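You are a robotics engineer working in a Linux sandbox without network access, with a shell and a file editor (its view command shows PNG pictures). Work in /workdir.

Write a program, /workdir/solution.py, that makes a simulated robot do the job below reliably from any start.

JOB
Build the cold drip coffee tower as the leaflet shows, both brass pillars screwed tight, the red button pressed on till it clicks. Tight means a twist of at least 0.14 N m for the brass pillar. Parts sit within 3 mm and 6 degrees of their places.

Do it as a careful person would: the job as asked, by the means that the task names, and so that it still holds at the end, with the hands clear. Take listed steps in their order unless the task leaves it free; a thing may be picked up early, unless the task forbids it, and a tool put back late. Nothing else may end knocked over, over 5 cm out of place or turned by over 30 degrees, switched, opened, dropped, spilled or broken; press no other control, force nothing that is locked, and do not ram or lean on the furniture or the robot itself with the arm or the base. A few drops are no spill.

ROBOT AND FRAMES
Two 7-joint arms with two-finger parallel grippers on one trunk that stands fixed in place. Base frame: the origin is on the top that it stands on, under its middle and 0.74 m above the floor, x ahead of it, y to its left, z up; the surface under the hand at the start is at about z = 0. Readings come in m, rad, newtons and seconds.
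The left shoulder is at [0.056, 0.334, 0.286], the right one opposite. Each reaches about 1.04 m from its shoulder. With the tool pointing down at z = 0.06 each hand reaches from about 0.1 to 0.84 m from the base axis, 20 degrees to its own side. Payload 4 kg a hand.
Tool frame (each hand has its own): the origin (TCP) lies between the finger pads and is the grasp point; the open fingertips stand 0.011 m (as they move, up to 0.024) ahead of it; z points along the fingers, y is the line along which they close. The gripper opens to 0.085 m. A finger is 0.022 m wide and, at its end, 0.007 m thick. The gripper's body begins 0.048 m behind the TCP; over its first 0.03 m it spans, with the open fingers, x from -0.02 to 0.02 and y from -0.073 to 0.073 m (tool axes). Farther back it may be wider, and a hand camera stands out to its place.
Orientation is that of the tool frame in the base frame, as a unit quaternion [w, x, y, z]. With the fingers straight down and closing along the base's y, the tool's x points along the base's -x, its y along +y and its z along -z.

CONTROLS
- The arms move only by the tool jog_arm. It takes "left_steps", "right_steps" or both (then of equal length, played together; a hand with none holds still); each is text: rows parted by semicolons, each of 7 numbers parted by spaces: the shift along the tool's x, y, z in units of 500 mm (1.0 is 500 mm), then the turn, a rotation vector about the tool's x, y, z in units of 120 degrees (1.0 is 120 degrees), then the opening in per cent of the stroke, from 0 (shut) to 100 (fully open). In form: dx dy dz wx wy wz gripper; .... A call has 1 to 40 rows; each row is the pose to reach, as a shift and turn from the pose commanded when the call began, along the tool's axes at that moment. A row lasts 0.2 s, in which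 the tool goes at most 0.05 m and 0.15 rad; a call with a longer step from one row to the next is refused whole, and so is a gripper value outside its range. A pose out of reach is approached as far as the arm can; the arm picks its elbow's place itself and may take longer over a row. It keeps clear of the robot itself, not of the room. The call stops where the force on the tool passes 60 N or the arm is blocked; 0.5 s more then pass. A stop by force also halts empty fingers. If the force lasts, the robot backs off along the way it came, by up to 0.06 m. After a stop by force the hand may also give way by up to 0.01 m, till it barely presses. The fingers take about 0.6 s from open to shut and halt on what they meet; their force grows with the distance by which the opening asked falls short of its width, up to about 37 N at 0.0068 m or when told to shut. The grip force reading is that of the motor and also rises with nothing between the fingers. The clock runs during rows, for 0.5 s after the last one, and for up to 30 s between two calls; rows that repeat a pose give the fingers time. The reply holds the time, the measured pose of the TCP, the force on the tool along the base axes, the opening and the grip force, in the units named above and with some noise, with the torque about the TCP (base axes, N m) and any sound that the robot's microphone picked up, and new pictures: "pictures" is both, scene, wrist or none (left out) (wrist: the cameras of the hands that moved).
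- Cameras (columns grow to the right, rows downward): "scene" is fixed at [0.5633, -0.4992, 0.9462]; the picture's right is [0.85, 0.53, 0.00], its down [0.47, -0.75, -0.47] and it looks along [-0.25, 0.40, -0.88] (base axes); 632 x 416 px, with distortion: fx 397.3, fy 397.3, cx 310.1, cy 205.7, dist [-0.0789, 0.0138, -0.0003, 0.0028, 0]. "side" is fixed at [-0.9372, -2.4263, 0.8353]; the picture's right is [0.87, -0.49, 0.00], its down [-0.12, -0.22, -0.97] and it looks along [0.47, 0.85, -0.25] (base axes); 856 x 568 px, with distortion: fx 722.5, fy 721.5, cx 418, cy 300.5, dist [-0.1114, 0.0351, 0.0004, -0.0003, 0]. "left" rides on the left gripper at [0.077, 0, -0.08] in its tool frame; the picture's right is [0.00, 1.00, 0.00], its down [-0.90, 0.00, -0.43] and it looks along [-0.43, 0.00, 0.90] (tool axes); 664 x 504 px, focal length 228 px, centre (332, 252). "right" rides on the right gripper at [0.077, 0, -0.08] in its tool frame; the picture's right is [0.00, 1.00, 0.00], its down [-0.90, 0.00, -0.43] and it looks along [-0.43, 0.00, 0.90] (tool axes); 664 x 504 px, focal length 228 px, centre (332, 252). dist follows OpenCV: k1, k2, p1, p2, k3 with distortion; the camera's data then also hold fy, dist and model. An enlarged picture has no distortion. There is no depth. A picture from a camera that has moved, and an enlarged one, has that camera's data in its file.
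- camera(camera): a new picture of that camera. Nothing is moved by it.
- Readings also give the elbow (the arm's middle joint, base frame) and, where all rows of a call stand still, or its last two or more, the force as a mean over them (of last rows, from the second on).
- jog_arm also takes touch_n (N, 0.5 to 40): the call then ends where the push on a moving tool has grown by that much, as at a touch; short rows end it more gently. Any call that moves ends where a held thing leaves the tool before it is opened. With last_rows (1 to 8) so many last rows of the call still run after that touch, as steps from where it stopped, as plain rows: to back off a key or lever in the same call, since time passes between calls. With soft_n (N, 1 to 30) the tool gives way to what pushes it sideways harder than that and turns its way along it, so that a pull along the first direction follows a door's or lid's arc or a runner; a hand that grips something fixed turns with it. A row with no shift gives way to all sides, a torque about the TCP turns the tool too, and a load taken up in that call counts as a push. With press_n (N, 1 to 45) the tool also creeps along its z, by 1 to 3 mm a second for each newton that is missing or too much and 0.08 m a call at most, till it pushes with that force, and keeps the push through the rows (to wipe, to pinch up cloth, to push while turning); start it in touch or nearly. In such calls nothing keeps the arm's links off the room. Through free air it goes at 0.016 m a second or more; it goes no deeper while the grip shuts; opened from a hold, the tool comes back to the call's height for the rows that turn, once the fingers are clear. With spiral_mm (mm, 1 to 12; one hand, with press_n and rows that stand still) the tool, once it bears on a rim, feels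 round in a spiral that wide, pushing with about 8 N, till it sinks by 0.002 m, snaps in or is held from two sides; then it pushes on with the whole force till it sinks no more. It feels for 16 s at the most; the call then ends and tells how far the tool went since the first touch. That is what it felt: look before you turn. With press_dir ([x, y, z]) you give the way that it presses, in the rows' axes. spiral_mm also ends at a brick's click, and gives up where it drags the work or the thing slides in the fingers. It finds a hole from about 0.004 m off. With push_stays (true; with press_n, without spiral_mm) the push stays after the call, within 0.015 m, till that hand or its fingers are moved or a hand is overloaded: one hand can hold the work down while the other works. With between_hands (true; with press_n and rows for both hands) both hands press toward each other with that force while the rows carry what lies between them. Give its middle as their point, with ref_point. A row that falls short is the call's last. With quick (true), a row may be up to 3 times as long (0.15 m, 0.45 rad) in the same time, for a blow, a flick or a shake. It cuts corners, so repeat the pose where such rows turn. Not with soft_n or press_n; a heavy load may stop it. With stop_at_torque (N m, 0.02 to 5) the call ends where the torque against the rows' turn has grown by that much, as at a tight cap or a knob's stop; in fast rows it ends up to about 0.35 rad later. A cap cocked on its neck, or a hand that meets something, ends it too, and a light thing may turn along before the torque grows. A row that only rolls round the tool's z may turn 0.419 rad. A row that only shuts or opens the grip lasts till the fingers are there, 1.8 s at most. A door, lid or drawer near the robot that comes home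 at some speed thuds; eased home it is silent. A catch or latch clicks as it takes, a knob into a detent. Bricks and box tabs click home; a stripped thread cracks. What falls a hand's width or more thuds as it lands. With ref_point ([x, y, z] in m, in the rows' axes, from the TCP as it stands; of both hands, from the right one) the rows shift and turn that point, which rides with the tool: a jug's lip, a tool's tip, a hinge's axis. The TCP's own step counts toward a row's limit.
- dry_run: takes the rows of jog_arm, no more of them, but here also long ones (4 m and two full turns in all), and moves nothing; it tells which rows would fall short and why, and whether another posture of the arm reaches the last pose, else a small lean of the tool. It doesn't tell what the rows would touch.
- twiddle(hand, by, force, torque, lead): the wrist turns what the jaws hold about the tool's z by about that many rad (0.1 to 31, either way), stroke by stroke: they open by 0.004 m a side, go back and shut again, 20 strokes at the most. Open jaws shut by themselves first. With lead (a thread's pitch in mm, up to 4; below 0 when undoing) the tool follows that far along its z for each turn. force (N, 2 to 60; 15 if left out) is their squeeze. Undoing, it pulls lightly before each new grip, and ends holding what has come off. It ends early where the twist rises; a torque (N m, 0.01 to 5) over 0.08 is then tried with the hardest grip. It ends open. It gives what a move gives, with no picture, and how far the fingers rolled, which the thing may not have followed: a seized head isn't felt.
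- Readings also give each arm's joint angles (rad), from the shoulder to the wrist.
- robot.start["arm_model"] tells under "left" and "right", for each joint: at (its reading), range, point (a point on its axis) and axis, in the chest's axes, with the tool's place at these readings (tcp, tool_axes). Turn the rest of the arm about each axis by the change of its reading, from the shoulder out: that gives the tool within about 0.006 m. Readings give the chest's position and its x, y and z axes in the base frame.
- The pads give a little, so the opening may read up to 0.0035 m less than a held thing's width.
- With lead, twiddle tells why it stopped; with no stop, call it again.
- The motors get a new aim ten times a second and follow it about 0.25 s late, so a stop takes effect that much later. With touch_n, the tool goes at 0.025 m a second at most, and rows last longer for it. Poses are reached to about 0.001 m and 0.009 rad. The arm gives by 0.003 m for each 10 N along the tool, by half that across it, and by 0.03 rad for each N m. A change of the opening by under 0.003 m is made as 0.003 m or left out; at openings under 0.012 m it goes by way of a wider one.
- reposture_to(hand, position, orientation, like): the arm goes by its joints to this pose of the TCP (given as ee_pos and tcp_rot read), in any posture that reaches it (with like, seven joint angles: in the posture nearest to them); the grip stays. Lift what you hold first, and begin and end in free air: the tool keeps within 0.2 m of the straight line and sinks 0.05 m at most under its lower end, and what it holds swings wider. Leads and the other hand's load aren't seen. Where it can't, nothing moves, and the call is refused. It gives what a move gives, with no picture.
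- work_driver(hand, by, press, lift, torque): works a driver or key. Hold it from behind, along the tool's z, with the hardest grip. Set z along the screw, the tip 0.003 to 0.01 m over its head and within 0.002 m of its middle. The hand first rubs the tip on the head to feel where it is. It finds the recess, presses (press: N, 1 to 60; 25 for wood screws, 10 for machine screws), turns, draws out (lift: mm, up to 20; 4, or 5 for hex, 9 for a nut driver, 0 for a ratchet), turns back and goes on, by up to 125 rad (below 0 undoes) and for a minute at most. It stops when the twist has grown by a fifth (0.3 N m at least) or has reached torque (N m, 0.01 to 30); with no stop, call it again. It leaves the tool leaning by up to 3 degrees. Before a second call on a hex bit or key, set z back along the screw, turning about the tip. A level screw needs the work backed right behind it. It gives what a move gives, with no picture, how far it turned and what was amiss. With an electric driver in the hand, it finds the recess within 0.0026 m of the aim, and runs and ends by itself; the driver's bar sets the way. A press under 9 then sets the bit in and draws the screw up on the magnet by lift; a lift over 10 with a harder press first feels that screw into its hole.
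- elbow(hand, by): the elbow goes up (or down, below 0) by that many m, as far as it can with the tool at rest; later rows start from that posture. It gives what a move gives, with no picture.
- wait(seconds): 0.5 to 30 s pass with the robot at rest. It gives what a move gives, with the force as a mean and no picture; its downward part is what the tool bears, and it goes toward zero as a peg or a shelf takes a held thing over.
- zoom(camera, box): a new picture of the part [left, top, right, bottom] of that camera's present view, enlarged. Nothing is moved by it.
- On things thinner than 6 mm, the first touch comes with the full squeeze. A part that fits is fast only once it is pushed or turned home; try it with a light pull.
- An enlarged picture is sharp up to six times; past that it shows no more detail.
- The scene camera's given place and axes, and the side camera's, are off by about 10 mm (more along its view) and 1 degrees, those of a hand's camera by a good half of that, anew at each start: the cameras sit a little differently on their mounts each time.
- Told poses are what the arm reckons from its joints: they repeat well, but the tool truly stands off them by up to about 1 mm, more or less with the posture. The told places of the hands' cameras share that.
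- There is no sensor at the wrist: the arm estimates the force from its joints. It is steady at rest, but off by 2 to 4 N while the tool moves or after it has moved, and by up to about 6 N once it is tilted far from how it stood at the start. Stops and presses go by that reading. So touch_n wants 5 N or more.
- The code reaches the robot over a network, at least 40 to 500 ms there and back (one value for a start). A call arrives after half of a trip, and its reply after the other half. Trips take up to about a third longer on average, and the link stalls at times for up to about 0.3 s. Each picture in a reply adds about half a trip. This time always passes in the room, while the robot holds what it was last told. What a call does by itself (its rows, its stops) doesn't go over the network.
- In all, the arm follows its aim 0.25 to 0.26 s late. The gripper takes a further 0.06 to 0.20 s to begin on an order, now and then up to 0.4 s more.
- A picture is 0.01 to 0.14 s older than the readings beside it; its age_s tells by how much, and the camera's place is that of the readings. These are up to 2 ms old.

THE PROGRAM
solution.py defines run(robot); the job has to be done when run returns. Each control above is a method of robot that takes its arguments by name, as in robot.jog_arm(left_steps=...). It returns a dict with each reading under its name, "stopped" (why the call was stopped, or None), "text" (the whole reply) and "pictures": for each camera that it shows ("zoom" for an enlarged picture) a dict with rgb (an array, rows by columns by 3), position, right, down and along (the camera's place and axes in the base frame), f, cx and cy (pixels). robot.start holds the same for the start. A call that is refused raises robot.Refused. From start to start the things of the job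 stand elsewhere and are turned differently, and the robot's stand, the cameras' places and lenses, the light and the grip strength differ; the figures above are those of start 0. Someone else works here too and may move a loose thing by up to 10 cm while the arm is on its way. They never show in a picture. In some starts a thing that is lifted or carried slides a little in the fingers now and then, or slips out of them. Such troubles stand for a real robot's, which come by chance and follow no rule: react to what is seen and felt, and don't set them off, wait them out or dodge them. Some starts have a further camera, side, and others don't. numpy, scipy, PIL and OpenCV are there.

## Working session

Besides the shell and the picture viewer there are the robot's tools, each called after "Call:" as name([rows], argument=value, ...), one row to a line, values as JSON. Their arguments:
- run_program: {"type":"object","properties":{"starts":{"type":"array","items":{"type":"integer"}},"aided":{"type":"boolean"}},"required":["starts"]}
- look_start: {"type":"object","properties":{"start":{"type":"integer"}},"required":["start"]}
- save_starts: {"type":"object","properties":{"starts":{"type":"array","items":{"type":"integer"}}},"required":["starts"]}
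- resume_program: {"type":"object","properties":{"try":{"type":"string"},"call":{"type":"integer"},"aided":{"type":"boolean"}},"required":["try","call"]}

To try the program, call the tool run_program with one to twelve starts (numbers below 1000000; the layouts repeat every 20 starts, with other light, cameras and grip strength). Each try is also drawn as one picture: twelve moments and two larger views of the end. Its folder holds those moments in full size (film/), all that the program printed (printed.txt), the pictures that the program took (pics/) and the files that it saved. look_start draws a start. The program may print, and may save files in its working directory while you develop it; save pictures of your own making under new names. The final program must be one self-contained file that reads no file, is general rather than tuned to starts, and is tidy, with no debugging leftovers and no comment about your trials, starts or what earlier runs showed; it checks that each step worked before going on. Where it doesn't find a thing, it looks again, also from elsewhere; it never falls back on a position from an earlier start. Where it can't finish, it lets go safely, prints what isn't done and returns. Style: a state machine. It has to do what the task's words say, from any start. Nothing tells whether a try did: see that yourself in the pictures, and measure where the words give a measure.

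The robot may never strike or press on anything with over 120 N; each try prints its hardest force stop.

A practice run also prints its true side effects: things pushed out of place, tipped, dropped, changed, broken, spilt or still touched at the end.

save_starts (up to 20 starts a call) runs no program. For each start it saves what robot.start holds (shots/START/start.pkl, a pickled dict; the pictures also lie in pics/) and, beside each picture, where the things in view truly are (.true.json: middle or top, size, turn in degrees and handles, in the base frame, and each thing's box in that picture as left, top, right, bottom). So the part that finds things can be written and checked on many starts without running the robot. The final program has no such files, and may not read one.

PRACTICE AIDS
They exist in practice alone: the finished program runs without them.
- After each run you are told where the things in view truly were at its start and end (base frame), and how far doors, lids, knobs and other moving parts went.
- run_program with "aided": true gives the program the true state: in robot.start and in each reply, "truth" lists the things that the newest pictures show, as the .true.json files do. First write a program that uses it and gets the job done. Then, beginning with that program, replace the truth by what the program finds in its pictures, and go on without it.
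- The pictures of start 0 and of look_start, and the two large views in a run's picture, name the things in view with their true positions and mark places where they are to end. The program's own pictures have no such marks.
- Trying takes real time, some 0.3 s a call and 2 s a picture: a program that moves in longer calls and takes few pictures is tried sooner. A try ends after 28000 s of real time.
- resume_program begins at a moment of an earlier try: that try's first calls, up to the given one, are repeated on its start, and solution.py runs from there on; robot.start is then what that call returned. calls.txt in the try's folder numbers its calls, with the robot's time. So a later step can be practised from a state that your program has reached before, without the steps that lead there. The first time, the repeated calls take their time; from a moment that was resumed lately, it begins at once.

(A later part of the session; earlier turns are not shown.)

```bash
cd /workdir; cat src/l_lookout.py; grep -n "finial" runs/029_start101/log.txt | tail -40
```

```text
# ------------------------------------------------------------------- looking

SURVEY_POSES = {"right": ((0.40, -0.08, -20), (0.47, -0.33, -45), (0.27, -0.42, -110), (0.20, -0.13, -70)),
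                "left": ((0.38, 0.14, 15), (0.47, 0.33, 45), (0.19, 0.18, 70))}
SURVEY_CHANGES = (0, 0, 0), (0.05, 0.06, 35), (-0.03, -0.05, -30)
PARKING = (0.45, 0.36), (0.36, 0.42), (0.45, 0.22), (0.17, 0.62)
MOVED_AT_MOST = 0.13
ALL_ROUND = 0, 45, -45, 90, -90, 135, -135, 180


def camera_at(place, yaw, lean):
    """The pose of the tool that has its camera at a place."""
    axes = tool_axes(yaw, lean)
    return Pose(place - axes @ HAND_CAMERA.p, axes)


class Lookout:
    """Takes the pictures, and keeps the scene true to them."""

    def __init__(self, arms, scene):
        self.arms, self.scene = arms, scene
        self.changes = itertools.cycle(SURVEY_CHANGES)

    # ................................................... placing the cameras

    def bring(self, arm, goal, gap=TRAVEL_GAP):
        """Brings an empty hand to a pose, if there is a free way."""
        room = self.scene.room(arm)
        if norm(goal.p - arm.aim.p) > 0.04 or norm(goal.R - arm.aim.R).sum() > 0.3:
            found = room.gap(goal, FULL_OPENING) > gap and room.reaches(goal) and room.route([(goal, FULL_OPENING, ())])
            if not found:
                return False
            arm.travel(found[1], FULL_OPENING)
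        room.raise_elbow()
        return True

    def park(self, arm, spot=None):
        """Puts an idle hand high up on its own side, if need be as far as can be from a spot."""
        places = [x * EX + y * arm.outward + 0.42 * UP for x, y in PARKING]
        if spot is not None:
            places.sort(key=lambda place: -norm((np.linspace(arm.chain.shoulder, place, 6)[2:] - spot)[:, :2]).min())
        return any(self.bring(arm, camera_at(place, arm.outward[1] * yaw, 0)) for place in places for yaw in (0.8, -0.8))

    def watch(self, arm, spot):
        """Puts an idle hand aside, where its camera sees a spot of the tower."""
        posts = self.scene.tower["base"].pose.yaw
        bearings = arm.outward[1] * np.radians([90, 75, 105, 60])
        return any(self.bring(arm, camera_at(spot * [1, 1, 0] + 0.33 * heading(bearing) + UP * max(0.23, spot[2] + 0.1),
                                             bearing + np.pi, np.radians(22)), 0.025)
                   for bearing in sorted(bearings, key=lambda bearing: abs(np.sin(bearing - posts)) < 0.35))

    def overview(self):
        """Views of the whole table from above, each time from other places."""
        views, change = [], np.array(next(self.changes))
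        for arm in self.arms:
            if self.scene.things():
                self.park(arm.other)
            for x, y, yaw in SURVEY_POSES[arm.side] + change * [1, arm.outward[1], arm.outward[1]]:
                place = np.array([x, y, 0.4])
                if self.bring(arm, camera_at(place, np.radians(yaw), np.radians(-8)), 0):
                    views += [arm.look(), arm.look(place * [1, 1, 0], 0.2)]
        return views

    def look_closer(self, thing):
        """An enlarged view of a thing from above, by a free hand."""
        for arm in self.free_arms(thing.middle):
            seen = (arm.pose * HAND_CAMERA).local(thing.middle)
            in_view = seen[2] < 0.3 and abs(seen[0]) < 0.6 * seen[2] and -0.9 * seen[2] < seen[1] < 0.1 * seen[2]
            if in_view or self.hover(arm, thing.middle, ALL_ROUND):
                return [arm.look(thing.middle, thing.shape.size + 0.015)]
        return []

    def look_round(self, spot):
        """Views of the table round a spot, from two places above it."""
        for arm in self.free_arms(spot):
            views = [arm.look(*zoom) for turns in (ALL_ROUND, (135, -135, 90, -90)) if self.hover(arm, spot, turns)
                     for zoom in ((), (spot, 0.12))]
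            if views:
                return views
        return [arm.look() for arm in self.arms]

    def free_arms(self, spot):
        return sorted((arm for arm in self.arms if not arm.load), key=lambda arm: norm(arm.chain.shoulder - spot))

    def hover(self, arm, spot, turns):
        """Puts an empty hand's camera over a spot, after the first of the turns (degrees) that leaves it room."""
        yaw = Pose(R=arm.pose.R @ POINTING_DOWN).yaw
        return any(self.bring(arm, camera_at(spot + UP * height - 0.05 * heading(way), way, 0))
                   for height in (0.26, 0.34) for way in yaw + np.radians(turns))

    # ............................................................ loose parts

    def survey(self):
        """Finds what stands on the table and isn't known yet. Returns the kinds that are still missing."""
        scene, views, missing = self.scene, self.overview(), list(SEARCH_ORDER)
        if not scene.things():
            scene.low, scene.high = table_bounds(views)
        for thing in scene.things():
            missing.remove(thing.kind)
        for kind in tuple(missing):
            thing = self.seek(kind, views, scene.low, scene.high, scene.things())
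            if thing:
                scene.add(thing)
                missing.remove(kind)
        return missing

    def seek(self, kind, views, low, high, others, fallen=False, level=None):
        """Finds a thing between two corners of the table; where the views leave doubt, it looks closer."""
        for _ in range(3):
            thing, sure = Search(kind, views, others, fallen, level).best(low, high)
            if sure >= (0.6 if fallen else SURE):
                return thing
            if sure < 0.15 or kind in ("leaflet", "mat"):
                return None
            closer = self.look_closer(thing)
            if closer:
                thing, sure = Search(kind, closer + views * fallen, others, fallen, level).near(thing)
            if sure >= 0.3 and (closer or not fallen):
                return thing
            others = [*others, thing]
        return None

    def recheck(self, arm, part):
        """Looks whether a part and its neighbours are in their places. Tells whether one of them has moved."""
        scene, whole, changed = self.scene, arm.look(), False
        seen, sure = self.refind(part, [arm.look(part.middle, part.shape.size + 0.015)])
        missing = [part] if sure < LIKELY else []
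        if not missing:
            changed = norm(seen.middle - part.middle) > 0.008 or angle_between(seen.pose.axis, part.pose.axis) > 0.1
            scene.relocate(part, seen.pose)
        missing += [thing for thing in (*scene.loose, scene.platform) if thing is not part
                    and norm(thing.middle - part.middle) < 0.22 and is_gone(thing, whole, scene.things(thing))]
        for thing in missing:
            if thing is scene.platform:
                changed |= self.track_tower(arm)
                continue
            seen = self.seek(thing.kind, [whole], *scene.around(thing.middle, MOVED_AT_MOST), scene.things(thing),
                             fallen=thing is part)
            if seen:
                changed |= thing is part or norm(seen.middle - thing.middle) > 0.008
                scene.relocate(thing, seen.pose)
            elif thing is part:
                scene.loose.remove(part)
                scene.lost_at = part.middle
                raise Trouble("it is no longer where it was")
        return changed

    def refit(self, part, views):
        """A loose part, fitted at its known place, and its evidence."""
        others = self.scene.things(part)
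        leeway = leeway_of([0.002, 0.002, 0.0007], 0.02 * (part.pose.tilt > 0.01), 0.02 * (not part.shape.round))
        seen = fit(part, views, leeway, others)
        return seen, evidence(seen, views, others)

    def refind(self, part, views):
        """The same, at that place or near it, either end up; unless it shows plainly, it may also have fallen over."""
        def rated(seen, sure, favour=0.0):
            return (seen, sure), rating(seen, sure, views, others) + favour

        others, level = self.scene.things(part), self.scene.off_support(part) and part.bottom
        found = [rated(*self.refit(part, views), 0.03)]
        for fallen in (False, True):
            if not fallen or likeliest(found)[1] < PLAIN:
                found.append(rated(*Search(part.kind, views, others, fallen, level).near(part)))
        seen = likeliest(found)[0][0]
        if part.shape.round and part.kind != "rod":
            seen = seen.at(seen.pose.turned(seen.pose.R[:, 0] * np.pi, seen.middle))
            seen = fit(seen, views, leeway_of([0.002, 0.002, 0.0007]), others)
            found.append(rated(seen, evidence(seen, views, others), -0.03))
        return likeliest(found)[0]

    def measure_part(self, arm, part):
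        """Measures a loose part from just before the fingers. Tells whether it is there."""
        seen, sure = self.refit(part, [arm.look(part.middle, part.shape.size + 0.005)])
        if sure >= LIKELY:
            part.pose = seen.pose
        return sure >= LIKELY

    def find_anew(self, kind, former):
        """Looks for a lost part: in its former place, round the place where it was lost, on the tower's boards,
        then all over the table."""
        scene, place = self.scene, self.scene.lost_at
        scene.lost_at = None
        if place is not None:
            views = self.look_round(place * [1, 1, 0])
            thing, sure = self.refit(former, nearest_views(views, former, 2))
            if sure >= SURE:
                return thing
            areas = [(*scene.around(place, 0.2), None)]
            areas += [(*scene.around(board.middle, 0.08), board.pose.p[2] + 2 * board.shape.bodies[0].half[2])
                      for board in scene.boards if norm((board.middle - place)[:2]) < 0.15]
            for low, high, level in areas:
                thing = self.seek(kind, views, low, high, scene.things(), fallen=True, level=level)
                if thing:
                    return thing
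        views = self.overview()
        if kind == "rod" and not any(thing.kind == "socket" for thing in scene.fixed):
            kind = "stand"
        return self.seek(kind, views, scene.low, scene.high, scene.things(), fallen=True)

    # .............................................................. the tower

    def track_tower(self, arm):
        """Brings the tower's known place up to date. Tells whether it has moved much."""
        scene, platform = self.scene, self.scene.platform
        others = scene.things(platform)
        for each, enough in ((arm, 0.15), (arm.other, SURE)):
            views = [each.look(platform.middle, 0.1)]
            seen = fit(platform, views, leeway_of([0.003, 0.003, 0.001], 0, 0.04), others)
            if evidence(seen, views, others) > enough:
                scene.move_tower(platform, seen.pose)
                return False
        search = Search(platform.kind, [each.look() for each in self.arms], [*scene.fixed, *scene.loose],
                        level=platform.pose.p[2])
        seen, sure = search.best(*scene.around(platform.middle, MOVED_AT_MOST))
        if sure < LIKELY:
            raise Trouble("the tower is not to be seen")
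        scene.move_tower(platform, seen.pose.turned(UP * np.pi * (seen.pose.R[:, 0] @ platform.pose.R[:, 0] < 0)))
        return True

    def measure_mate(self, arm, mate):
        """Where the mate's spot is, from close by."""
        thing = self.scene.tower[mate.step]
        point, radius = mate.focus
        views, spread = [arm.look(thing.pose.apply(point), radius + 0.005)], 0.003 if thing.kind == "rod" else 0.001
        seen = fit(thing, views, leeway_of([spread, spread, 0.0007]), self.scene.things(thing), mate.focus)
        return seen.pose.apply(point)

    def side_view(self, arm, thing):
        """The other hand's view of a thing over the tower, shifted to agree with this hand's measure of the tower."""
        platform = self.scene.platform
        view = arm.other.look((thing.middle + platform.middle) / 2, norm(thing.middle - platform.middle) / 2 + 0.06)
        seen = fit(platform, [view.masked(thing)], leeway_of(0.002), self.scene.things(platform))
        return view.shifted(platform.pose.p - seen.pose.p)

    def measure_load(self, arm, from_side=False):
        """Sees whether the part has slid in the fingers; with the other hand's view, also just how it sits there."""
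        held = arm.held
        views = [arm.look(held.middle - 0.008 * UP, held.shape.size + 0.016, load=False)]
        views += [self.side_view(arm, held)] if from_side else []
        seen = fit_load(held, views, self.scene.things(), arm.slid)
        arm.load, arm.slid = held.at(arm.pose.inverse() * seen.pose), arm.slid + (held.middle - seen.middle)[2]

    def inspect(self, arm, part, widely):
        """The part as both hands see it at its place on the tower, or widely round that, and how surely."""
        views, others = [arm.look(part.middle, part.shape.size + 0.012), self.side_view(arm, part)], self.scene.things()
        spin = 0.02 * (not part.shape.round)
        found = [fit(part, views, leeway_of([0.0015, 0.0015, 0.003], 0.04, spin), others)]
        found += [fit(part.at(part.pose.lifted(up)), views, leeway_of(0.004, 0.12, 3 * spin), others)
                  for up in (0.003, 0.01, 0.02) if widely]
        return likeliest((seen, evidence(seen, views, others)) for seen in found)


def fit_load(held, views, others, slid):
    """A held part as the views show it, the holding hand's first. It is known to have slid so far already."""
    grip, closing = GRIPS[held.kind], unit(views[0].tool.R[:, 1] * [1, 1, 0])
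    axes = np.column_stack([np.cross(closing, UP), closing, UP])
    lever = held.middle - held.pose.apply(UP * (slid + (grip.tips + 4) * MM))
    guesses = [(0, 0.7, 2.2), (0, 2, 2.2), (-0.007, 2, 2.2)] if views[1:] else [(0, 0.4, 0.6)]
    if held.kind != "rod":
        guesses += [(slide - slid, 0.7, 2.2) for slide in np.arange(0.004, grip.span, 0.007)]
    elif slide := slide_of_cap(held, views[0], closing, np.arange(-0.003, grip.span, 0.0002) - slid):
        guesses = [(slide, 0.7, 2.2)]
    found = []
    for slide, aside, down in guesses:
        leeway = leeway_of(np.array([aside, 0.4, down]) * MM, [0.006, 0.06 if slide or slid > 0.003 else 0.02],
                           0.005 * (not held.shape.round), axes, lever)
        seen = fit(held.at(held.pose.lifted(-slide)), views, leeway, others)
        found.append((seen if slide or views[1:] else held, evidence(seen, views, others) - 0.06 * bool(found)))
    return likeliest(found)[0]


def slide_of_cap(rod, view, closing, slides):
    """Which of the slides, if any, the rod has made: only the little disc on its top tells that."""
    angles = 2 * np.pi * spread(24, 1)
    rim = rod.pose.apply(swept(rod.shape.bodies[0].outline[-2], angles))
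    normals = image_normals(view, rim, swept((1, 0), angles + np.pi / 2) @ rod.pose.R.T)[1]
    plain = np.max([edge_response(view.edge_tensor(1), view.project(rim + aside - UP * slides[:, None, None]), normals)
                    .mean(axis=1) for aside in np.linspace(-closing, closing, 13) * 1.2 * MM], axis=0)
    return slides[np.argmax(plain)] * (plain.max() > max(0.3, 0.07 + plain[np.abs(slides) < 0.004].max(initial=0)))


def is_gone(thing, view, others):
    """Whether the view shows the thing's place plainly, without the thing."""
    skin = thing.pose.apply(thing.shape.skin(thing.pose.local(view.camera.p)))
    if len(skin) == 0 or in_sight(view, skin, others).mean() < 0.8:
        return False
    return evidence(fit(thing, [view], leeway_of([0.002, 0.002, 0.001]), others), [view], others) < 0.15
19:  search finial 0.76 finial[347.9 -63.9  -1.2] lean[0. 0.] [3s]
20:  search finial 0.66 finial[296.5 214.9   5.9] lean[0. 0.] [4s]
320:== approach first finial left #313 t728.2 real1680 cpu78 mb299
322:locate first finial right #315 t740.7 real1699 cpu82 mb299
323:  fit#317 refind finial[346.7 -62.6   0.1] lean[0. 0.] d[-1.2  1.3  0.1] tool-d[-1.8  0.1 -0.1] ev[0.82]
324:  near 0.82 finial[346.7 -62.6   0. ] lean[0. 0.]
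325:  fit#317 refind finial[348.3 -64.3  22.9] lean[ 0. -0.] d[ 1.7 -1.7 -0.1] tool-d[ 2.3 -0.2  0.1] ev[0.51]
326:pick first finial right #317 t740.7 real1702 cpu82 mb299
327:  fit#319 measure_part finial[346.9 -62.7  -0. ] lean[0. 0.] d[ 0.2 -0.1 -0. ] tool-d[ 0.2 -0.1  0. ] ev[0.64]
330:carry first finial right #324 t749.5 real1718 cpu82 mb299
331:  load#325 finial[346.8 -62.8  40.7] lean[-0.  -0.1] tool-d[ 0.  0. -0.] -0.2:[0.6] -0.8:[0.63] -8.9:[0.08]
333:  !! Slip the finial slipped out of the fingers
334:recover first finial right #326 t752.0 real1725 cpu83 mb299
335:search first finial right #328 t754.0 real1728 cpu83 mb299
337:  fit#335 find_anew finial[346.  -64.5  -0.1] lean[0. 0.] d[-0.9 -1.7 -0. ] tool-d[-0.8 -1.8  0. ] ev[0.0, 0.0]
338:  search finial 0.64 finial[282.8 -95.2  10.3] lean[53.1 21.4] [4s]
339:== approach first finial right #335 t764.2 real1752 cpu87 mb299
341:recover first finial right #335 t764.2 real1765 cpu99 mb299
342:== approach first finial right #337 t782.6 real1784 cpu99 mb299
344:recover first finial right #337 t782.6 real1797 cpu112 mb299
345:== approach first finial right #339 t796.9 real1814 cpu112 mb299
347:recover first finial right #339 t796.9 real1827 cpu124 mb299
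348:== approach first finial right #341 t811.0 real1844 cpu124 mb299
350:finish first finial right #341 t811.0 real1856 cpu136 mb299
```

```bash
cd /workdir; cat src/g_arm.py src/h_room.py; sed -n 318,360p runs/029_start101/log.txt
```

```text
# ---------------------------------------------------------------------- arms

ROW_SHIFT, ROW_TURN, ROWS_A_CALL = 0.045, 0.14, 40
PICTURE = np.array([664.0, 504.0])
LINK_RADIUS = 0.055
TOUCH = 7.0
FELL_SHORT = "it fell short"
TRUNK = np.array([(0, 0, 0.03), (0.04, 0, 0.085), (-0.07, 0, 0.085)] + [(-0.03 * i, 0, 0.1 + 0.1 * i) for i in range(6)])


class Trouble(Exception):
    """Something did not go as it was meant to."""


class Slip(Trouble):
    """The held thing has left the fingers."""


def link_balls(joints):
    """Middles of balls along the upper arm and the forearm, for the joints' points of one or more postures."""
    shares = np.linspace(0, 1, 8)[:, None]
    return np.concatenate([joints[..., a, None, :] * (1 - shares) + joints[..., b, None, :] * shares
                           for a, b in ((1, 3), (3, 5))], axis=-2)


class Arm:
    """One arm with its hand and camera: what it reads, what it holds and how it is moved."""

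    def __init__(self, robot, side):
        start = robot.start
        self.robot, self.side, self.outward = robot, side, EY if side == "left" else -EY
        self.chain = Chain(start["arm_model"][side], Pose(start["chest position"], np.transpose(start["chest axes"])))
        self.column = self.chain.shoulder * [1, 1, 0] + UP * np.linspace(0, self.chain.shoulder[2], 8)[:, None]
        self.other, self.load, self.slid, self.mount, self.gain, self.heard = None, None, 0.0, Pose(), 1.0, ""
        self.camera_offsets = np.zeros((0, 7))
        self.take_in(start)
        self.aim, self.asked = self.pose, FULL_OPENING

    def take_in(self, reply):
        reading = {key[len(self.side) + 1:]: value for key, value in reply.items() if key.startswith(self.side)}
        w, x, y, z = reading["tcp_rot"]
        self.pose = Pose(reading["ee_pos"], Rotation.from_quat([x, y, z, w]).as_matrix())
        self.posture, self.opening = np.array(reading["joint angles"]), reading["grip_width"]
        self.heard += reply.get("heard", "")

    @property
    def held(self):
        """The load, where it is in the room."""
        return self.load.at(self.pose * self.load.pose)

    @property
    def slack(self):
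        """The room to leave under the load, should it slide."""
        return max(0.025, GRIPS[self.load.kind].span - self.slid)

    @property
    def holding(self):
        """Whether something keeps the fingers from closing as far as they were asked to."""
        return self.opening > self.asked + 0.8 * MM

    @property
    def joints(self):
        return self.chain.forward(self.posture[None])[0][0]

    def line(self, start, end, step=ROW_SHIFT, posture=None):
        """Poses along a straight move; from a given posture, the hand turns the way that its wrist has room."""
        swings = [shortest_turn(-UP, pose.axis) for pose in (start, end)]
        first, last = (Pose(R=swing.T @ pose.R @ POINTING_DOWN).yaw for swing, pose in zip(swings, (start, end)))
        swing, change, spin = turn_vector(swings[0]), np.subtract(*map(turn_vector, swings[::-1])), wrap(last - first)
        if posture is not None:
            a, b = (pose.p - self.chain.hand * pose.axis - self.chain.shoulder for pose in (start, end))
            sense = -self.outward[1]
            wrist = posture[6] + sense * (spin - np.arctan2(b[1], b[0]) + np.arctan2(a[1], a[0]))
            spin += sense * (wrap(wrist) - wrist)
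        count = int(max(norm(end.p - start.p) / step, (norm(change) + abs(spin)) / ROW_TURN)) + 1
        return [Pose(start.p + share * (end.p - start.p), turn(swing + share * change) @ tool_axes(first + share * spin))
                for share in np.arange(1, count + 1) / count]

    def jog(self, poses, opening=None, **options):
        """Goes through the poses, a row each. Returns why the robot stopped before their end, if it did."""
        self.asked = self.asked if opening is None else float(np.clip(opening, 0, FULL_OPENING))
        for i in range(0, len(poses), ROWS_A_CALL):
            start, part = self.aim, poses[i:i + ROWS_A_CALL]
            rows = [(*start.local(pose.p) / 0.5, *turn_vector(start.R.T @ pose.R) / np.radians(120),
                     100 * self.asked / FULL_OPENING) for pose in part]
            steps = ";".join(" ".join(f"{number:.6f}" for number in row) for row in rows)
            stop = self.command(self.robot.jog_arm, **{f"{self.side}_steps": steps}, **options)
            if stop and "row's line" in stop:
                self.aim = min(part, key=lambda pose: norm(pose.p - self.pose.p))
                along = unit(part[-1].p - start.p)
                self.aim = self.aim.moved(along * (along @ (self.pose.p - self.aim.p)))
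            if stop or "press_n" in options:
                return stop
            off, turned = self.pose.p - part[-1].p, turn_vector(self.pose.R @ part[-1].R.T)
            if norm(off) > 0.008 or norm(turned) > 0.06:
                return FELL_SHORT
            trust = min(0.3 + 2 * norm(part[-1].p - start.p), 0.7)
            self.aim = part[-1].turned(trust * turned).moved(trust * off)
        return None

    def command(self, control, **arguments):
        """Calls one of the robot's controls and goes on from where that leaves the hand."""
        reply = control(**arguments)
        self.take_in(reply)
        self.aim = self.pose
        if self.load and ("left the tool" in (reply["stopped"] or "") or not self.holding):
            raise Slip(f"the {self.load.kind} slipped out of the fingers")
        return reply["stopped"]

    def travel(self, poses, opening=None, **options):
        """Goes through the poses in free air."""
        stop = self.jog(poses, opening, **options)
        if stop == FELL_SHORT and norm(self.pose.p - poses[-1].p) < 0.025:
            stop = self.jog(self.line(self.aim, poses[-1], 0.015), **options)
        if stop:
            raise Trouble(f"the {self.side} arm stopped: {stop}")

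    def go(self, goal, opening=None, step=ROW_SHIFT, **options):
        self.travel(self.line(self.aim, goal, step), opening, **options)

    def settle(self, goal, step=0.02, **options):
        """Goes to a pose nearby, and again while the arm misses it by more than its usual play."""
        for _ in range(4):
            self.go(goal, step=step, **options)
            if norm((goal.p - self.pose.p)[:2]) < 0.8 * MM and norm(turn_vector(self.pose.R.T @ goal.R)) < 0.009:
                break

    def lower(self, height, step=0.002, touch=TOUCH):
        """Goes straight down until the TCP is at a height. Tells whether the hand met something before."""
        return bool(self.jog(self.line(self.aim, self.aim.lifted(height - self.aim.p[2]), step), touch_n=touch))

    def grip(self, opening):
        self.jog([self.aim], opening)

    def blocks(self):
        """Convex blocks that cover the arm, without its hand."""
        ball = 0.9 * LINK_RADIUS * unit(np.array(list(np.ndindex(3, 3, 3))) - 1.0)
        return [middle + ball for middle in (*self.column, *link_balls(self.joints))]

    def calibrate_camera(self):
        """Learns where the camera sits and how it renders colours. The hand has to be open."""
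        pictures = [self.picture(), self.picture(PICTURE * [0.5, 0.75], 2)]
        self.mount, _ = calibrate([View(picture, opening=self.opening) for picture in pictures])
        self.gain = white_balance(View(pictures[0], self.mount, self.opening))

    def picture(self, middle=PICTURE / 2, times=1):
        if times > 1:
            half = PICTURE / 2 / times
            middle = np.clip(middle, half, PICTURE - half)
            box = [float(edge) for edge in (*(middle - half), *(middle + half))]
            picture = self.robot.zoom(camera=self.side, box=box)["pictures"]["zoom"]
        else:
            picture = self.robot.camera(camera=self.side)["pictures"][self.side]
        return {**picture, "position": self.camera_place(picture["position"])}

    def camera_place(self, told):
        """The camera's told place, less its steady offsets (along the tool's and the base's axes) from the tool's."""
        axes = np.hstack([self.pose.R, np.eye(3)])
        rows = np.vstack([self.camera_offsets, np.column_stack([axes, told - self.pose.apply(HAND_CAMERA.p)])])
        self.camera_offsets = rows
        return told - axes @ np.linalg.lstsq(rows[:, :6], rows[:, 6], rcond=0.05)[0]

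    def look(self, point=None, radius=None, load=True):
        """A new view: the whole one, or an enlarged one of a ball round a point. With load, that counts as in the way."""
        if point is None:
            picture = self.picture()
        else:
            seen = (self.pose * HAND_CAMERA * self.mount).local(point)
            depth = max(seen[2], 0.03)
            picture = self.picture(PICTURE / 2 + 228 * seen[:2] / depth, min(6, 1.1 * depth ** 2 / norm(seen) / radius))
        other_hand = self.other.pose.apply(box_corners(*hand_boxes(self.other.opening)))
        trunk = TRUNK[:, None] + box_corners(np.zeros((1, 3)), np.full((1, 3), 0.045))
        in_the_way = [*self.blocks(), *self.other.blocks(), *other_hand, *trunk]
        view = View(picture, self.mount, self.opening, self.gain, in_the_way)
        return view.masked(self.held) if load and self.load else view


# ------------------------------------------------------------------ planning

TRAVEL_HEIGHT = 0.13
TRAVEL_GAP = 0.015
JOINT_MARGIN = 0.04
HUBS = (0.38, 0.2), (0.45, 0.0), (0.47, 0.33)


class Way(NamedTuple):
    """Rows that the arm can follow, with the pose and the posture in which they leave it."""
    rows: list
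    pose: Pose
    posture: np.ndarray


def backward(pose):
    """The shift along the fingers that takes the hand one unit higher."""
    return pose.axis / min(pose.axis[2], -0.5)


class Room:
    """All that one arm has to keep clear of, and the ways between it."""

    def __init__(self, arm, things, walls, alone=False):
        self.arm, self.things, self.walls = arm, things, walls
        other = arm.other
        hand = other.pose.apply([(0, -0.035, -0.01), (0, 0.035, -0.01), (0, -0.04, -0.06), (0, 0.04, -0.06),
                                 (0.06, 0, -0.11), (0.03, 0, -0.16), (0, 0, -0.11), (0, 0, -0.21), (0, 0, -0.26)])
        self.balls = np.concatenate([TRUNK, other.column, *([] if alone else [link_balls(other.joints), hand])])
        solid = [thing.pose.apply(thing.shape.points) for thing in things if thing.kind != "mat"]
        balls = np.concatenate([self.balls, arm.column])
        self.points = np.concatenate([balls, *solid])
        self.radii = LINK_RADIUS * (np.arange(len(self.points)) < len(balls))
        self.tree, self.ball_tree = cKDTree(np.concatenate([[(0, 0, -1)], *solid])), cKDTree(self.balls)
        self._departures = {}

    def gap(self, pose, opening, load=None, floor=-1.0):
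        """How far the hand at a pose keeps from all above the floor, but for the table and the mats.

        A load counts too, with the room that it would take if it slid down in the fingers.
        """
        middles, halves = hand_boxes(opening)
        points = pose.local(self.points)
        near = np.all(np.abs(points - (0.025, 0, -0.14)) < (0.11, 0.12, 0.25) + self.radii[:, None], axis=1)
        near &= self.points[:, 2] + self.radii > floor
        beyond = np.abs(points[near].T[:, None] - middles.T[:, :, None]) - halves.T[:, :, None]
        beyond[0, -2:], beyond[1, -2:] = norm(points[near, :2]) - halves[-2:, :1], -1
        gaps = (np.sqrt(np.sum(np.maximum(beyond, 0) ** 2, axis=0)) + np.minimum(beyond.max(axis=0), 0)).min(axis=0)
        gap = (gaps - self.radii[near]).min(initial=0.03)
        for slide in (0, self.arm.slack) if load else ():
            points = (pose * load.pose).lifted(-slide).local(self.points) - load.shape.middle
            gap = min(gap, (np.maximum(load.shape.outside(points), np.abs(points[:, 2]) - load.shape.middle[2])
                            - self.radii).min())
        return min(gap, (self.walls - hand_corners(pose, opening)[:, :2]).min())

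    def headroom(self, pose, opening):
        """How far the hand at a pose keeps above the table and the mats."""
        corners = hand_corners(pose, opening)
        return (corners[:, 2] - support_height(self.things, corners, "hand")).min()

    def links_free(self, postures):
        """Whether the arm's links keep clear of all, for each of the postures."""
        links = link_balls(self.arm.chain.forward(postures)[0])[:, 2:]
        gaps = [self.tree.query(links, distance_upper_bound=0.1)[0], (self.walls - links[..., :2]).min(axis=2),
                links[..., 2], self.ball_tree.query(links)[0] - LINK_RADIUS]
        return np.min(gaps, axis=(0, 2)) > LINK_RADIUS + 0.025

    def raise_elbow(self):
        """Brings the elbow, which drifts as the arm works, back up as far as there is room."""
        arm = self.arm
        postures = arm.chain.rising(arm.posture)
        free = self.links_free(postures)
        heights = arm.chain.forward(postures)[0][np.cumsum(~free & (np.cumsum(free) > 0)) == 0, 3, 2]
        if heights[-1] > heights[0] + 0.012:
            arm.command(arm.robot.elbow, hand=arm.side, by=float(heights[-1] - heights[0]))

    def reaches(self, pose):
        postures = self.arm.chain.postures(pose)
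        return len(postures) and self.links_free(postures).any()

    def extend(self, way, end, opening=None, least=TRAVEL_GAP):
        """The way, led on straight to a pose; None unless the arm has room for that.

        With an opening, the hand too has to keep the least gap, or the one that it sets out with.
        """
        if way is None or norm(end.p - way.pose.p) + norm(end.R - way.pose.R).sum() < 1e-6:
            return way
        chain, leg = self.arm.chain, self.arm.line(way.pose, end, 0.04, way.posture)
        postures = chain.follow(way.posture, leg)
        if postures is None or chain.margin(postures).min() < min(JOINT_MARGIN, chain.margin(way.posture) - 0.005):
            return None
        if not self.links_free(postures)[2 * (not way.rows):].all():
            return None
        if opening is not None:
            least = min(least, self.least_gap(way.pose, opening))
            if any(self.gap(pose, opening, self.arm.load) <= least for pose in leg):
                return None
        return Way([*way.rows, *way.rows[-1:], *leg], end, postures[-1])

    def least_gap(self, pose, opening):
        """The gap to keep near a pose: the usual one, or what the pose itself leaves."""
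        return min(TRAVEL_GAP, self.gap(pose, opening, self.arm.load) - MM)

    def travel_height(self, pose):
        """The height at which the hand, turned as at a pose, and its load pass over all loose things."""
        load = self.arm.load
        return TRAVEL_HEIGHT + max(0.025, pose.p[2] - load.at(pose * load.pose).bottom if load else 0)

    def departures(self, opening, detour):
        """The ways up from where the hand is, the lowest first; with a detour, they lead on to an open place."""
        if (opening, detour) not in self._departures:
            arm, start = self.arm, self.arm.aim
            here, low = Way([], start, arm.posture), self.travel_height(start)
            if detour:
                hubs = [Pose(x * EX + y * arm.outward + UP * z, start.R) for z in (low + 0.04, low + 0.16) for x, y in HUBS]
                firsts = [*self.departures(opening, False), here]
                ways = [next(filter(None, (self.extend(way, hub, opening) for way in firsts)), None) for hub in hubs]
            else:
                rises = dict.fromkeys(max(0, height - start.p[2]) for height in (*np.arange(low, 0.46, 0.05), low - 0.025))
                ways = [self.extend(here, start.lifted(rise), opening)
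                        or self.extend(here, start.moved(backward(start) * rise), opening) for rise in rises]
            self._departures[opening, detour] = [way for way in ways if way and self.gap(way.pose, opening, arm.load) > MM]
        return self._departures[opening, detour]

    def route(self, goals):
        """The first of the goals to which a way is free, by its number, and the rows that lead there; or None.

        A goal is a pose, the hand's opening on the way, and the poses to which the arm has to go on from there.
        """
        goals = [(i, *goal) for i, goal in enumerate(goals)]
        for first, detour in itertools.product(range(0, len(goals), 6), (False, True)):
            for i, goal, opening, onward in goals[first:first + 6]:
                least = self.least_gap(goal, opening)
                for way in self.departures(opening, detour):
                    if detour:
                        way = self.extend(way, Pose(way.pose.p, goal.R), opening)
                    height = way and max(way.pose.p[2] * (not detour or way.pose.p[2] > 0.25), self.travel_height(goal))
                    for pose in (goal.lifted(max(0, height - goal.p[2])), goal) if way else ():
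                        way = self.extend(way, pose, opening, least)
                    if functools.reduce(self.extend, onward, way):
                        return i, way.rows or [goal]
        return None
  fit#313 side_view deck[233.3   1.4 100.4] lean[0. 0.] yaw 120.8 d[-0.   0.3  0.6] tool-d[-0.3 -0.1 -0.6] ev[0.62]
  fit#313 inspect deck[233.3   0.9 173.8] lean[-0.1 -0.1] yaw 120.3 d[-0.4 -0.1 -0.7] tool-d[-0.1  0.4  0.7] ev[0.6, 0.75]
== approach first finial left #313 t728.2 real1680 cpu78 mb299
  plan right yaw 130 open 42 q [ 0.53  0.41 -0.29  1.91  0.15  0.84 -1.77]
locate first finial right #315 t740.7 real1699 cpu82 mb299
  fit#317 refind finial[346.7 -62.6   0.1] lean[0. 0.] d[-1.2  1.3  0.1] tool-d[-1.8  0.1 -0.1] ev[0.82]
  near 0.82 finial[346.7 -62.6   0. ] lean[0. 0.]
  fit#317 refind finial[348.3 -64.3  22.9] lean[ 0. -0.] d[ 1.7 -1.7 -0.1] tool-d[ 2.3 -0.2  0.1] ev[0.51]
pick first finial right #317 t740.7 real1702 cpu82 mb299
  fit#319 measure_part finial[346.9 -62.7  -0. ] lean[0. 0.] d[ 0.2 -0.1 -0. ] tool-d[ 0.2 -0.1  0. ] ev[0.64]
  #322 t746.9 jog_arm {'touch_n': 12} p[346.9 -63.5  26.1] F[0.9, -0.3, 0.8] w41.6 g0.0 
  grip 17.6
carry first finial right #324 t749.5 real1718 cpu82 mb299
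  load#325 finial[346.8 -62.8  40.7] lean[-0.  -0.1] tool-d[ 0.  0. -0.] -0.2:[0.6] -0.8:[0.63] -8.9:[0.08]
  #326 t752.0 jog_arm {} p[346.1 -62.7 246.6] F[2.1, -0.6, 0.1] w8.8 g0.0 heard: thud | stopped in row 5 (right hand): the held thing left the tool; the commanded pose is now the measured one GRIPDIP 16.8->0.0
  !! Slip the finial slipped out of the fingers
recover first finial right #326 t752.0 real1725 cpu83 mb299
search first finial right #328 t754.0 real1728 cpu83 mb299
  #333 t764.2 elbow {'hand': 'right', 'by': 0.017055441965105556} p[362.7 -83.2 180.1] F[2.8, 0.6, -1.4] w85.2 g0.0 
  fit#335 find_anew finial[346.  -64.5  -0.1] lean[0. 0.] d[-0.9 -1.7 -0. ] tool-d[-0.8 -1.8  0. ] ev[0.0, 0.0]
  search finial 0.64 finial[282.8 -95.2  10.3] lean[53.1 21.4] [4s]
== approach first finial right #335 t764.2 real1752 cpu87 mb299
  !! Trouble neither hand can get at it
recover first finial right #335 t764.2 real1765 cpu99 mb299
== approach first finial right #337 t782.6 real1784 cpu99 mb299
  !! Trouble neither hand can get at it
recover first finial right #337 t782.6 real1797 cpu112 mb299
== approach first finial right #339 t796.9 real1814 cpu112 mb299
  !! Trouble neither hand can get at it
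recover first finial right #339 t796.9 real1827 cpu124 mb299
== approach first finial right #341 t811.0 real1844 cpu124 mb299
  !! Trouble neither hand can get at it
finish first finial right #341 t811.0 real1856 cpu136 mb299
```

```bash
cd /workdir; cat dev/mock.py dev/why.py; ls runs/029_start101/film runs/029_start101 | tail -60
```

```text
"""kinematic mock: planning only"""
exec(open('/workdir/dev/common.py').read())
def _q(R): x,y,z,w=Rotation.from_matrix(R).as_quat(); return [w,x,y,z]
class Mock:
    class Refused(Exception): pass
    def __init__(s,start):
        s.start=start; chest=Pose(start['chest position'],np.transpose(start['chest axes']))
        s.ch={h:Chain(start['arm_model'][h],chest) for h in('left','right')}; s.q={h:np.array(start[h+'_joint angles']) for h in s.ch}; s.w={h:start[h+'_grip_width'] for h in s.ch}
        s.P={h:Pose(start[h+'_ee_pos'],Rotation.from_quat(np.roll(start[h+'_tcp_rot'],-1)).as_matrix()) for h in s.ch}; s.rows=0; s.b=None
    def reply(s,text='',stopped=None):
        o=dict(text=text,stopped=stopped)
        for h in s.ch: o.update({h+'_ee_pos':s.P[h].p,h+'_tcp_rot':_q(s.P[h].R),h+'_joint angles':s.q[h],h+'_grip_width':s.w[h],h+'_wrist_force':[0,0,0]})
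        return o
    def jog_arm(s,**k):
        h='left' if 'left_steps' in k else 'right'; R=np.array([r.split() for r in k[h+'_steps'].split(';')],float); s.rows+=len(R)
        assert len(R)<=40; d=np.diff(np.vstack([np.zeros(7),R]),axis=0); assert norm(d[:,:3]).max()*.5<=.0501,'long row'
        P=[s.P[h]*Pose(r[:3]*.5,turn(r[3:6]*np.radians(120))) for r in R]
        assert max(norm(turn_vector(a.R.T@b.R)) for a,b in zip([s.P[h]]+P,P))<=.1501,'long turn'
        Q=s.ch[h].follow(s.q[h],P)
        if Q is None or s.ch[h].margin(Q).min()<0: print('   MOCK: cannot follow',h,None if Q is None else Q[np.argmin(s.ch[h].margin(Q))]); return s.reply(stopped='mock')
        s.q[h],s.P[h]=Q[-1],P[-1]; w=R[-1,6]/100*FULL_OPENING; b=s.b
        s.w[h]=max(w,b.held_width(h))
        return {**s.reply(),'heard':'snap'}
    def twiddle(s,hand,**k): s.w[hand]=.028; return s.reply('twist torque',stopped='the twist at the wrist rose to the torque asked for')
    def elbow(s,hand,by):
        Q=s.ch[hand].rising(s.q[hand]); z=s.ch[hand].forward(Q)[0][:,3,2]; s.q[hand]=Q[np.argmin(abs(z-z[0]-by))]; s.elbows=getattr(s,'elbows',0)+1; return s.reply()
def load_scene(b,S):
    T=lambda k,p,R:Thing(k,Pose(p,R)); s=b.scene; s.fixed=[T(*t) for t in S['fixed']]; s.loose=[T(*t) for t in S['loose']]; s.tower={k:T(*t) for k,t in S['tower'].items()}; s.low,s.high=np.array(S['low']),np.array(S['high']); [s.rest(t) for t in s.loose]
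def mocked(run,n=None,call=None):
    S=list(pickle.load(open(f'/workdir/runs/{run}/snaps.pkl','rb')).values()); S=[s for s in S if s["call"]==call][0] if call else S[0] if n is None else [s for s in S if len(s['tower'])-1==n][0]
    C=[c[3] for c in pickle.load(open(f'/workdir/runs/{run}/calls.pkl','rb')) if c[0]<=S['call'] and isinstance(c[3],dict) and 'left_tcp_rot' in c[3]]
    m=Mock({**C[-1],'arm_model':S['arm_model']}); b=Builder(m); m.b=b; load_scene(b,S)
    b.calibrate=lambda:State.CHOOSE
    b.held_width=lambda h: b.plan.width if hasattr(b.plan,'width') and b.arm.side==h else GRIPS[b.step.kind].width*MM if b.step and b.arm.side==h and b.plan else 0
    return b
Arm.look=lambda *a,**k:None
Arm.lower=lambda s,height,step=.002,touch=7:bool(s.go(s.aim.lifted(height+(.004 if step==.002 else 0)-s.aim.p[2])))
fit=lambda t,*a,**k:t
evidence=lambda *a,**k:1
Lookout.recheck=lambda *a:False
Lookout.track_tower=lambda *a:False
Lookout.measure_load=lambda *a,**k:None
Lookout.measure_mate=lambda s,arm,m:s.scene.tower[m.step].pose.apply(m.focus[0])
Lookout.inspect=lambda s,arm,p,w:(p,1)
Lookout.measure_part=lambda *a:True

def _logged(name):
    g=getattr(Builder,name)
    def f(b):
        t0=time.process_time(); o=g(b); dt=time.process_time()-t0
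        if name in('approach','carry','set_down','recover','search') and globals().get('VERBOSE',1):
            print(f'  {name} {b.step.name} {b.arm.side} yaw {np.degrees(Pose(R=shortest_turn(b.arm.pose.axis,-UP)@b.arm.pose.R@POINTING_DOWN).yaw):.0f} lean {np.degrees(np.pi-b.arm.pose.tilt):.0f} -> {o.name} [{dt:.1f}s]')
        return o
    setattr(Builder,name,f)
for _s in State:
    if _s is not State.DONE: _logged(_s.name.lower())
"""why.py RUN STEP : reasons of route failures in that step"""
import sys,collections; _A=sys.argv[1:]
exec(open('/workdir/dev/mock.py').read())
C=collections.Counter(); VERBOSE=0
_e=Room.extend
def extend(self,way,end,opening=None,least=TRAVEL_GAP):
    o=_e(self,way,end,opening,least)
    if o is None and way is not None:
        chain,leg=self.arm.chain,self.arm.line(way.pose,end,.04,way.posture); Q=chain.follow(way.posture,leg); tag=f'{self.arm.side[0]} {"FIRST " if not way.rows else ""}{np.round(way.pose.p,2)}->{np.round(end.p,2)}'
        if Q is None: r='lost'
        elif chain.margin(Q).min()<min(JOINT_MARGIN,chain.margin(way.posture)-.005):
            q=Q[np.argmin(chain.margin(Q))]; L=chain.limits; r='J%d'%(1+np.argmin(np.minimum(q-L[:,0],L[:,1]-q)))
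        elif not self.links_free(Q)[2*(not way.rows):].all():
            f=self.links_free(Q); links=link_balls(chain.forward(Q[~f][-1:])[0])[:,2:]
            g=[self.tree.query(links)[0],(self.walls-links[...,:2]).min(axis=2),links[...,2],self.ball_tree.query(links)[0]-LINK_RADIUS]
            k=np.argmin([x.min() for x in g]); r=['things','wall','table','robot'][k]+f' {g[k].min():.3f}'+str(np.round(self.balls[self.ball_tree.query(links)[1][0,np.argmin(g[3])]],2) if k==3 else '')
        else: r=f'gap least {least*1e3:.1f} hand {min(self.gap(p,opening) for p in leg)*1e3:.1f} load {min(self.gap(p,opening,self.arm.load) for p in leg)*1e3:.1f}'
        C[tag,r]+=1
    return o
Room.extend=extend; _g=grips; _p=placings
def grips(room,part,lean): o=_g(room,part,lean); C[f'grips {room.arm.side} {np.degrees(lean):.0f} n={len(o)}','']+=1; return o
def placings(room,*a): o=_p(room,*a); C[f'placings {room.arm.side} n={len(o)}','']+=1; return o
b=mocked(_A[0],0)
for name in('approach','carry','set_down'):
    def f(name=name):
        C.clear(); q=[a.posture for a in b.arms]
        try: return getattr(Builder,name)(b)
        finally:
            if b.step.name==_A[1]:
                print(name,b.arm.side,np.round(b.part.middle,2),'q',np.round(q[b.arm.side=='left'],1)); print('   '+'; '.join(f'{k[0]} {k[1]} x{n}' for k,n in (list(C.items()) if len(C)<14 else C.most_common(14))))
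                if name!='approach' and len(_A)<3: sys.exit()
    setattr(b,name,f)
b.run()
f238_refind_filter57.jpg
f238_refind_filter58.jpg
f240_measure_part_filter59.jpg
f245_load_filter.jpg
f247_load_filter.jpg
f248_track_tower_deck60.jpg
f249_measure_mate_chamber61.jpg
f254_load_filter.jpg
f254_side_view_deck62.jpg
f261_inspect_filter64.jpg
f261_side_view_deck63.jpg
f264_refind_spreader65.jpg
f264_refind_spreader66.jpg
f266_measure_part_spreader67.jpg
f271_load_spreader.jpg
f273_load_spreader.jpg
f274_track_tower_deck68.jpg
f275_measure_mate_chamber69.jpg
f279_load_spreader.jpg
f279_side_view_deck70.jpg
f286_inspect_spreader72.jpg
f286_side_view_deck71.jpg
f290_refind_deck73.jpg
f292_measure_part_deck74.jpg
f297_load_deck.jpg
f299_load_deck.jpg
f300_track_tower_deck75.jpg
f301_measure_mate_pillar76.jpg
f302_measure_mate_pillar77.jpg
f306_load_deck.jpg
f306_side_view_deck78.jpg
f313_inspect_deck80.jpg
f313_side_view_deck79.jpg
f317_refind_finial81.jpg
f317_refind_finial82.jpg
f319_measure_part_finial83.jpg
f325_load_finial.jpg
f335_find_anew_finial84.jpg
film
film.png
fits.pkl
log.txt
pics
printed.txt
snaps.pkl
solution.py

runs/029_start101/film:
00_0s.png
01_27s.png
02_82s.png
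03_111s.png
04_141s.png
05_167s.png
06_212s.png
07_255s.png
08_370s.png
09_574s.png
10_671s.png
11_833s.png
```

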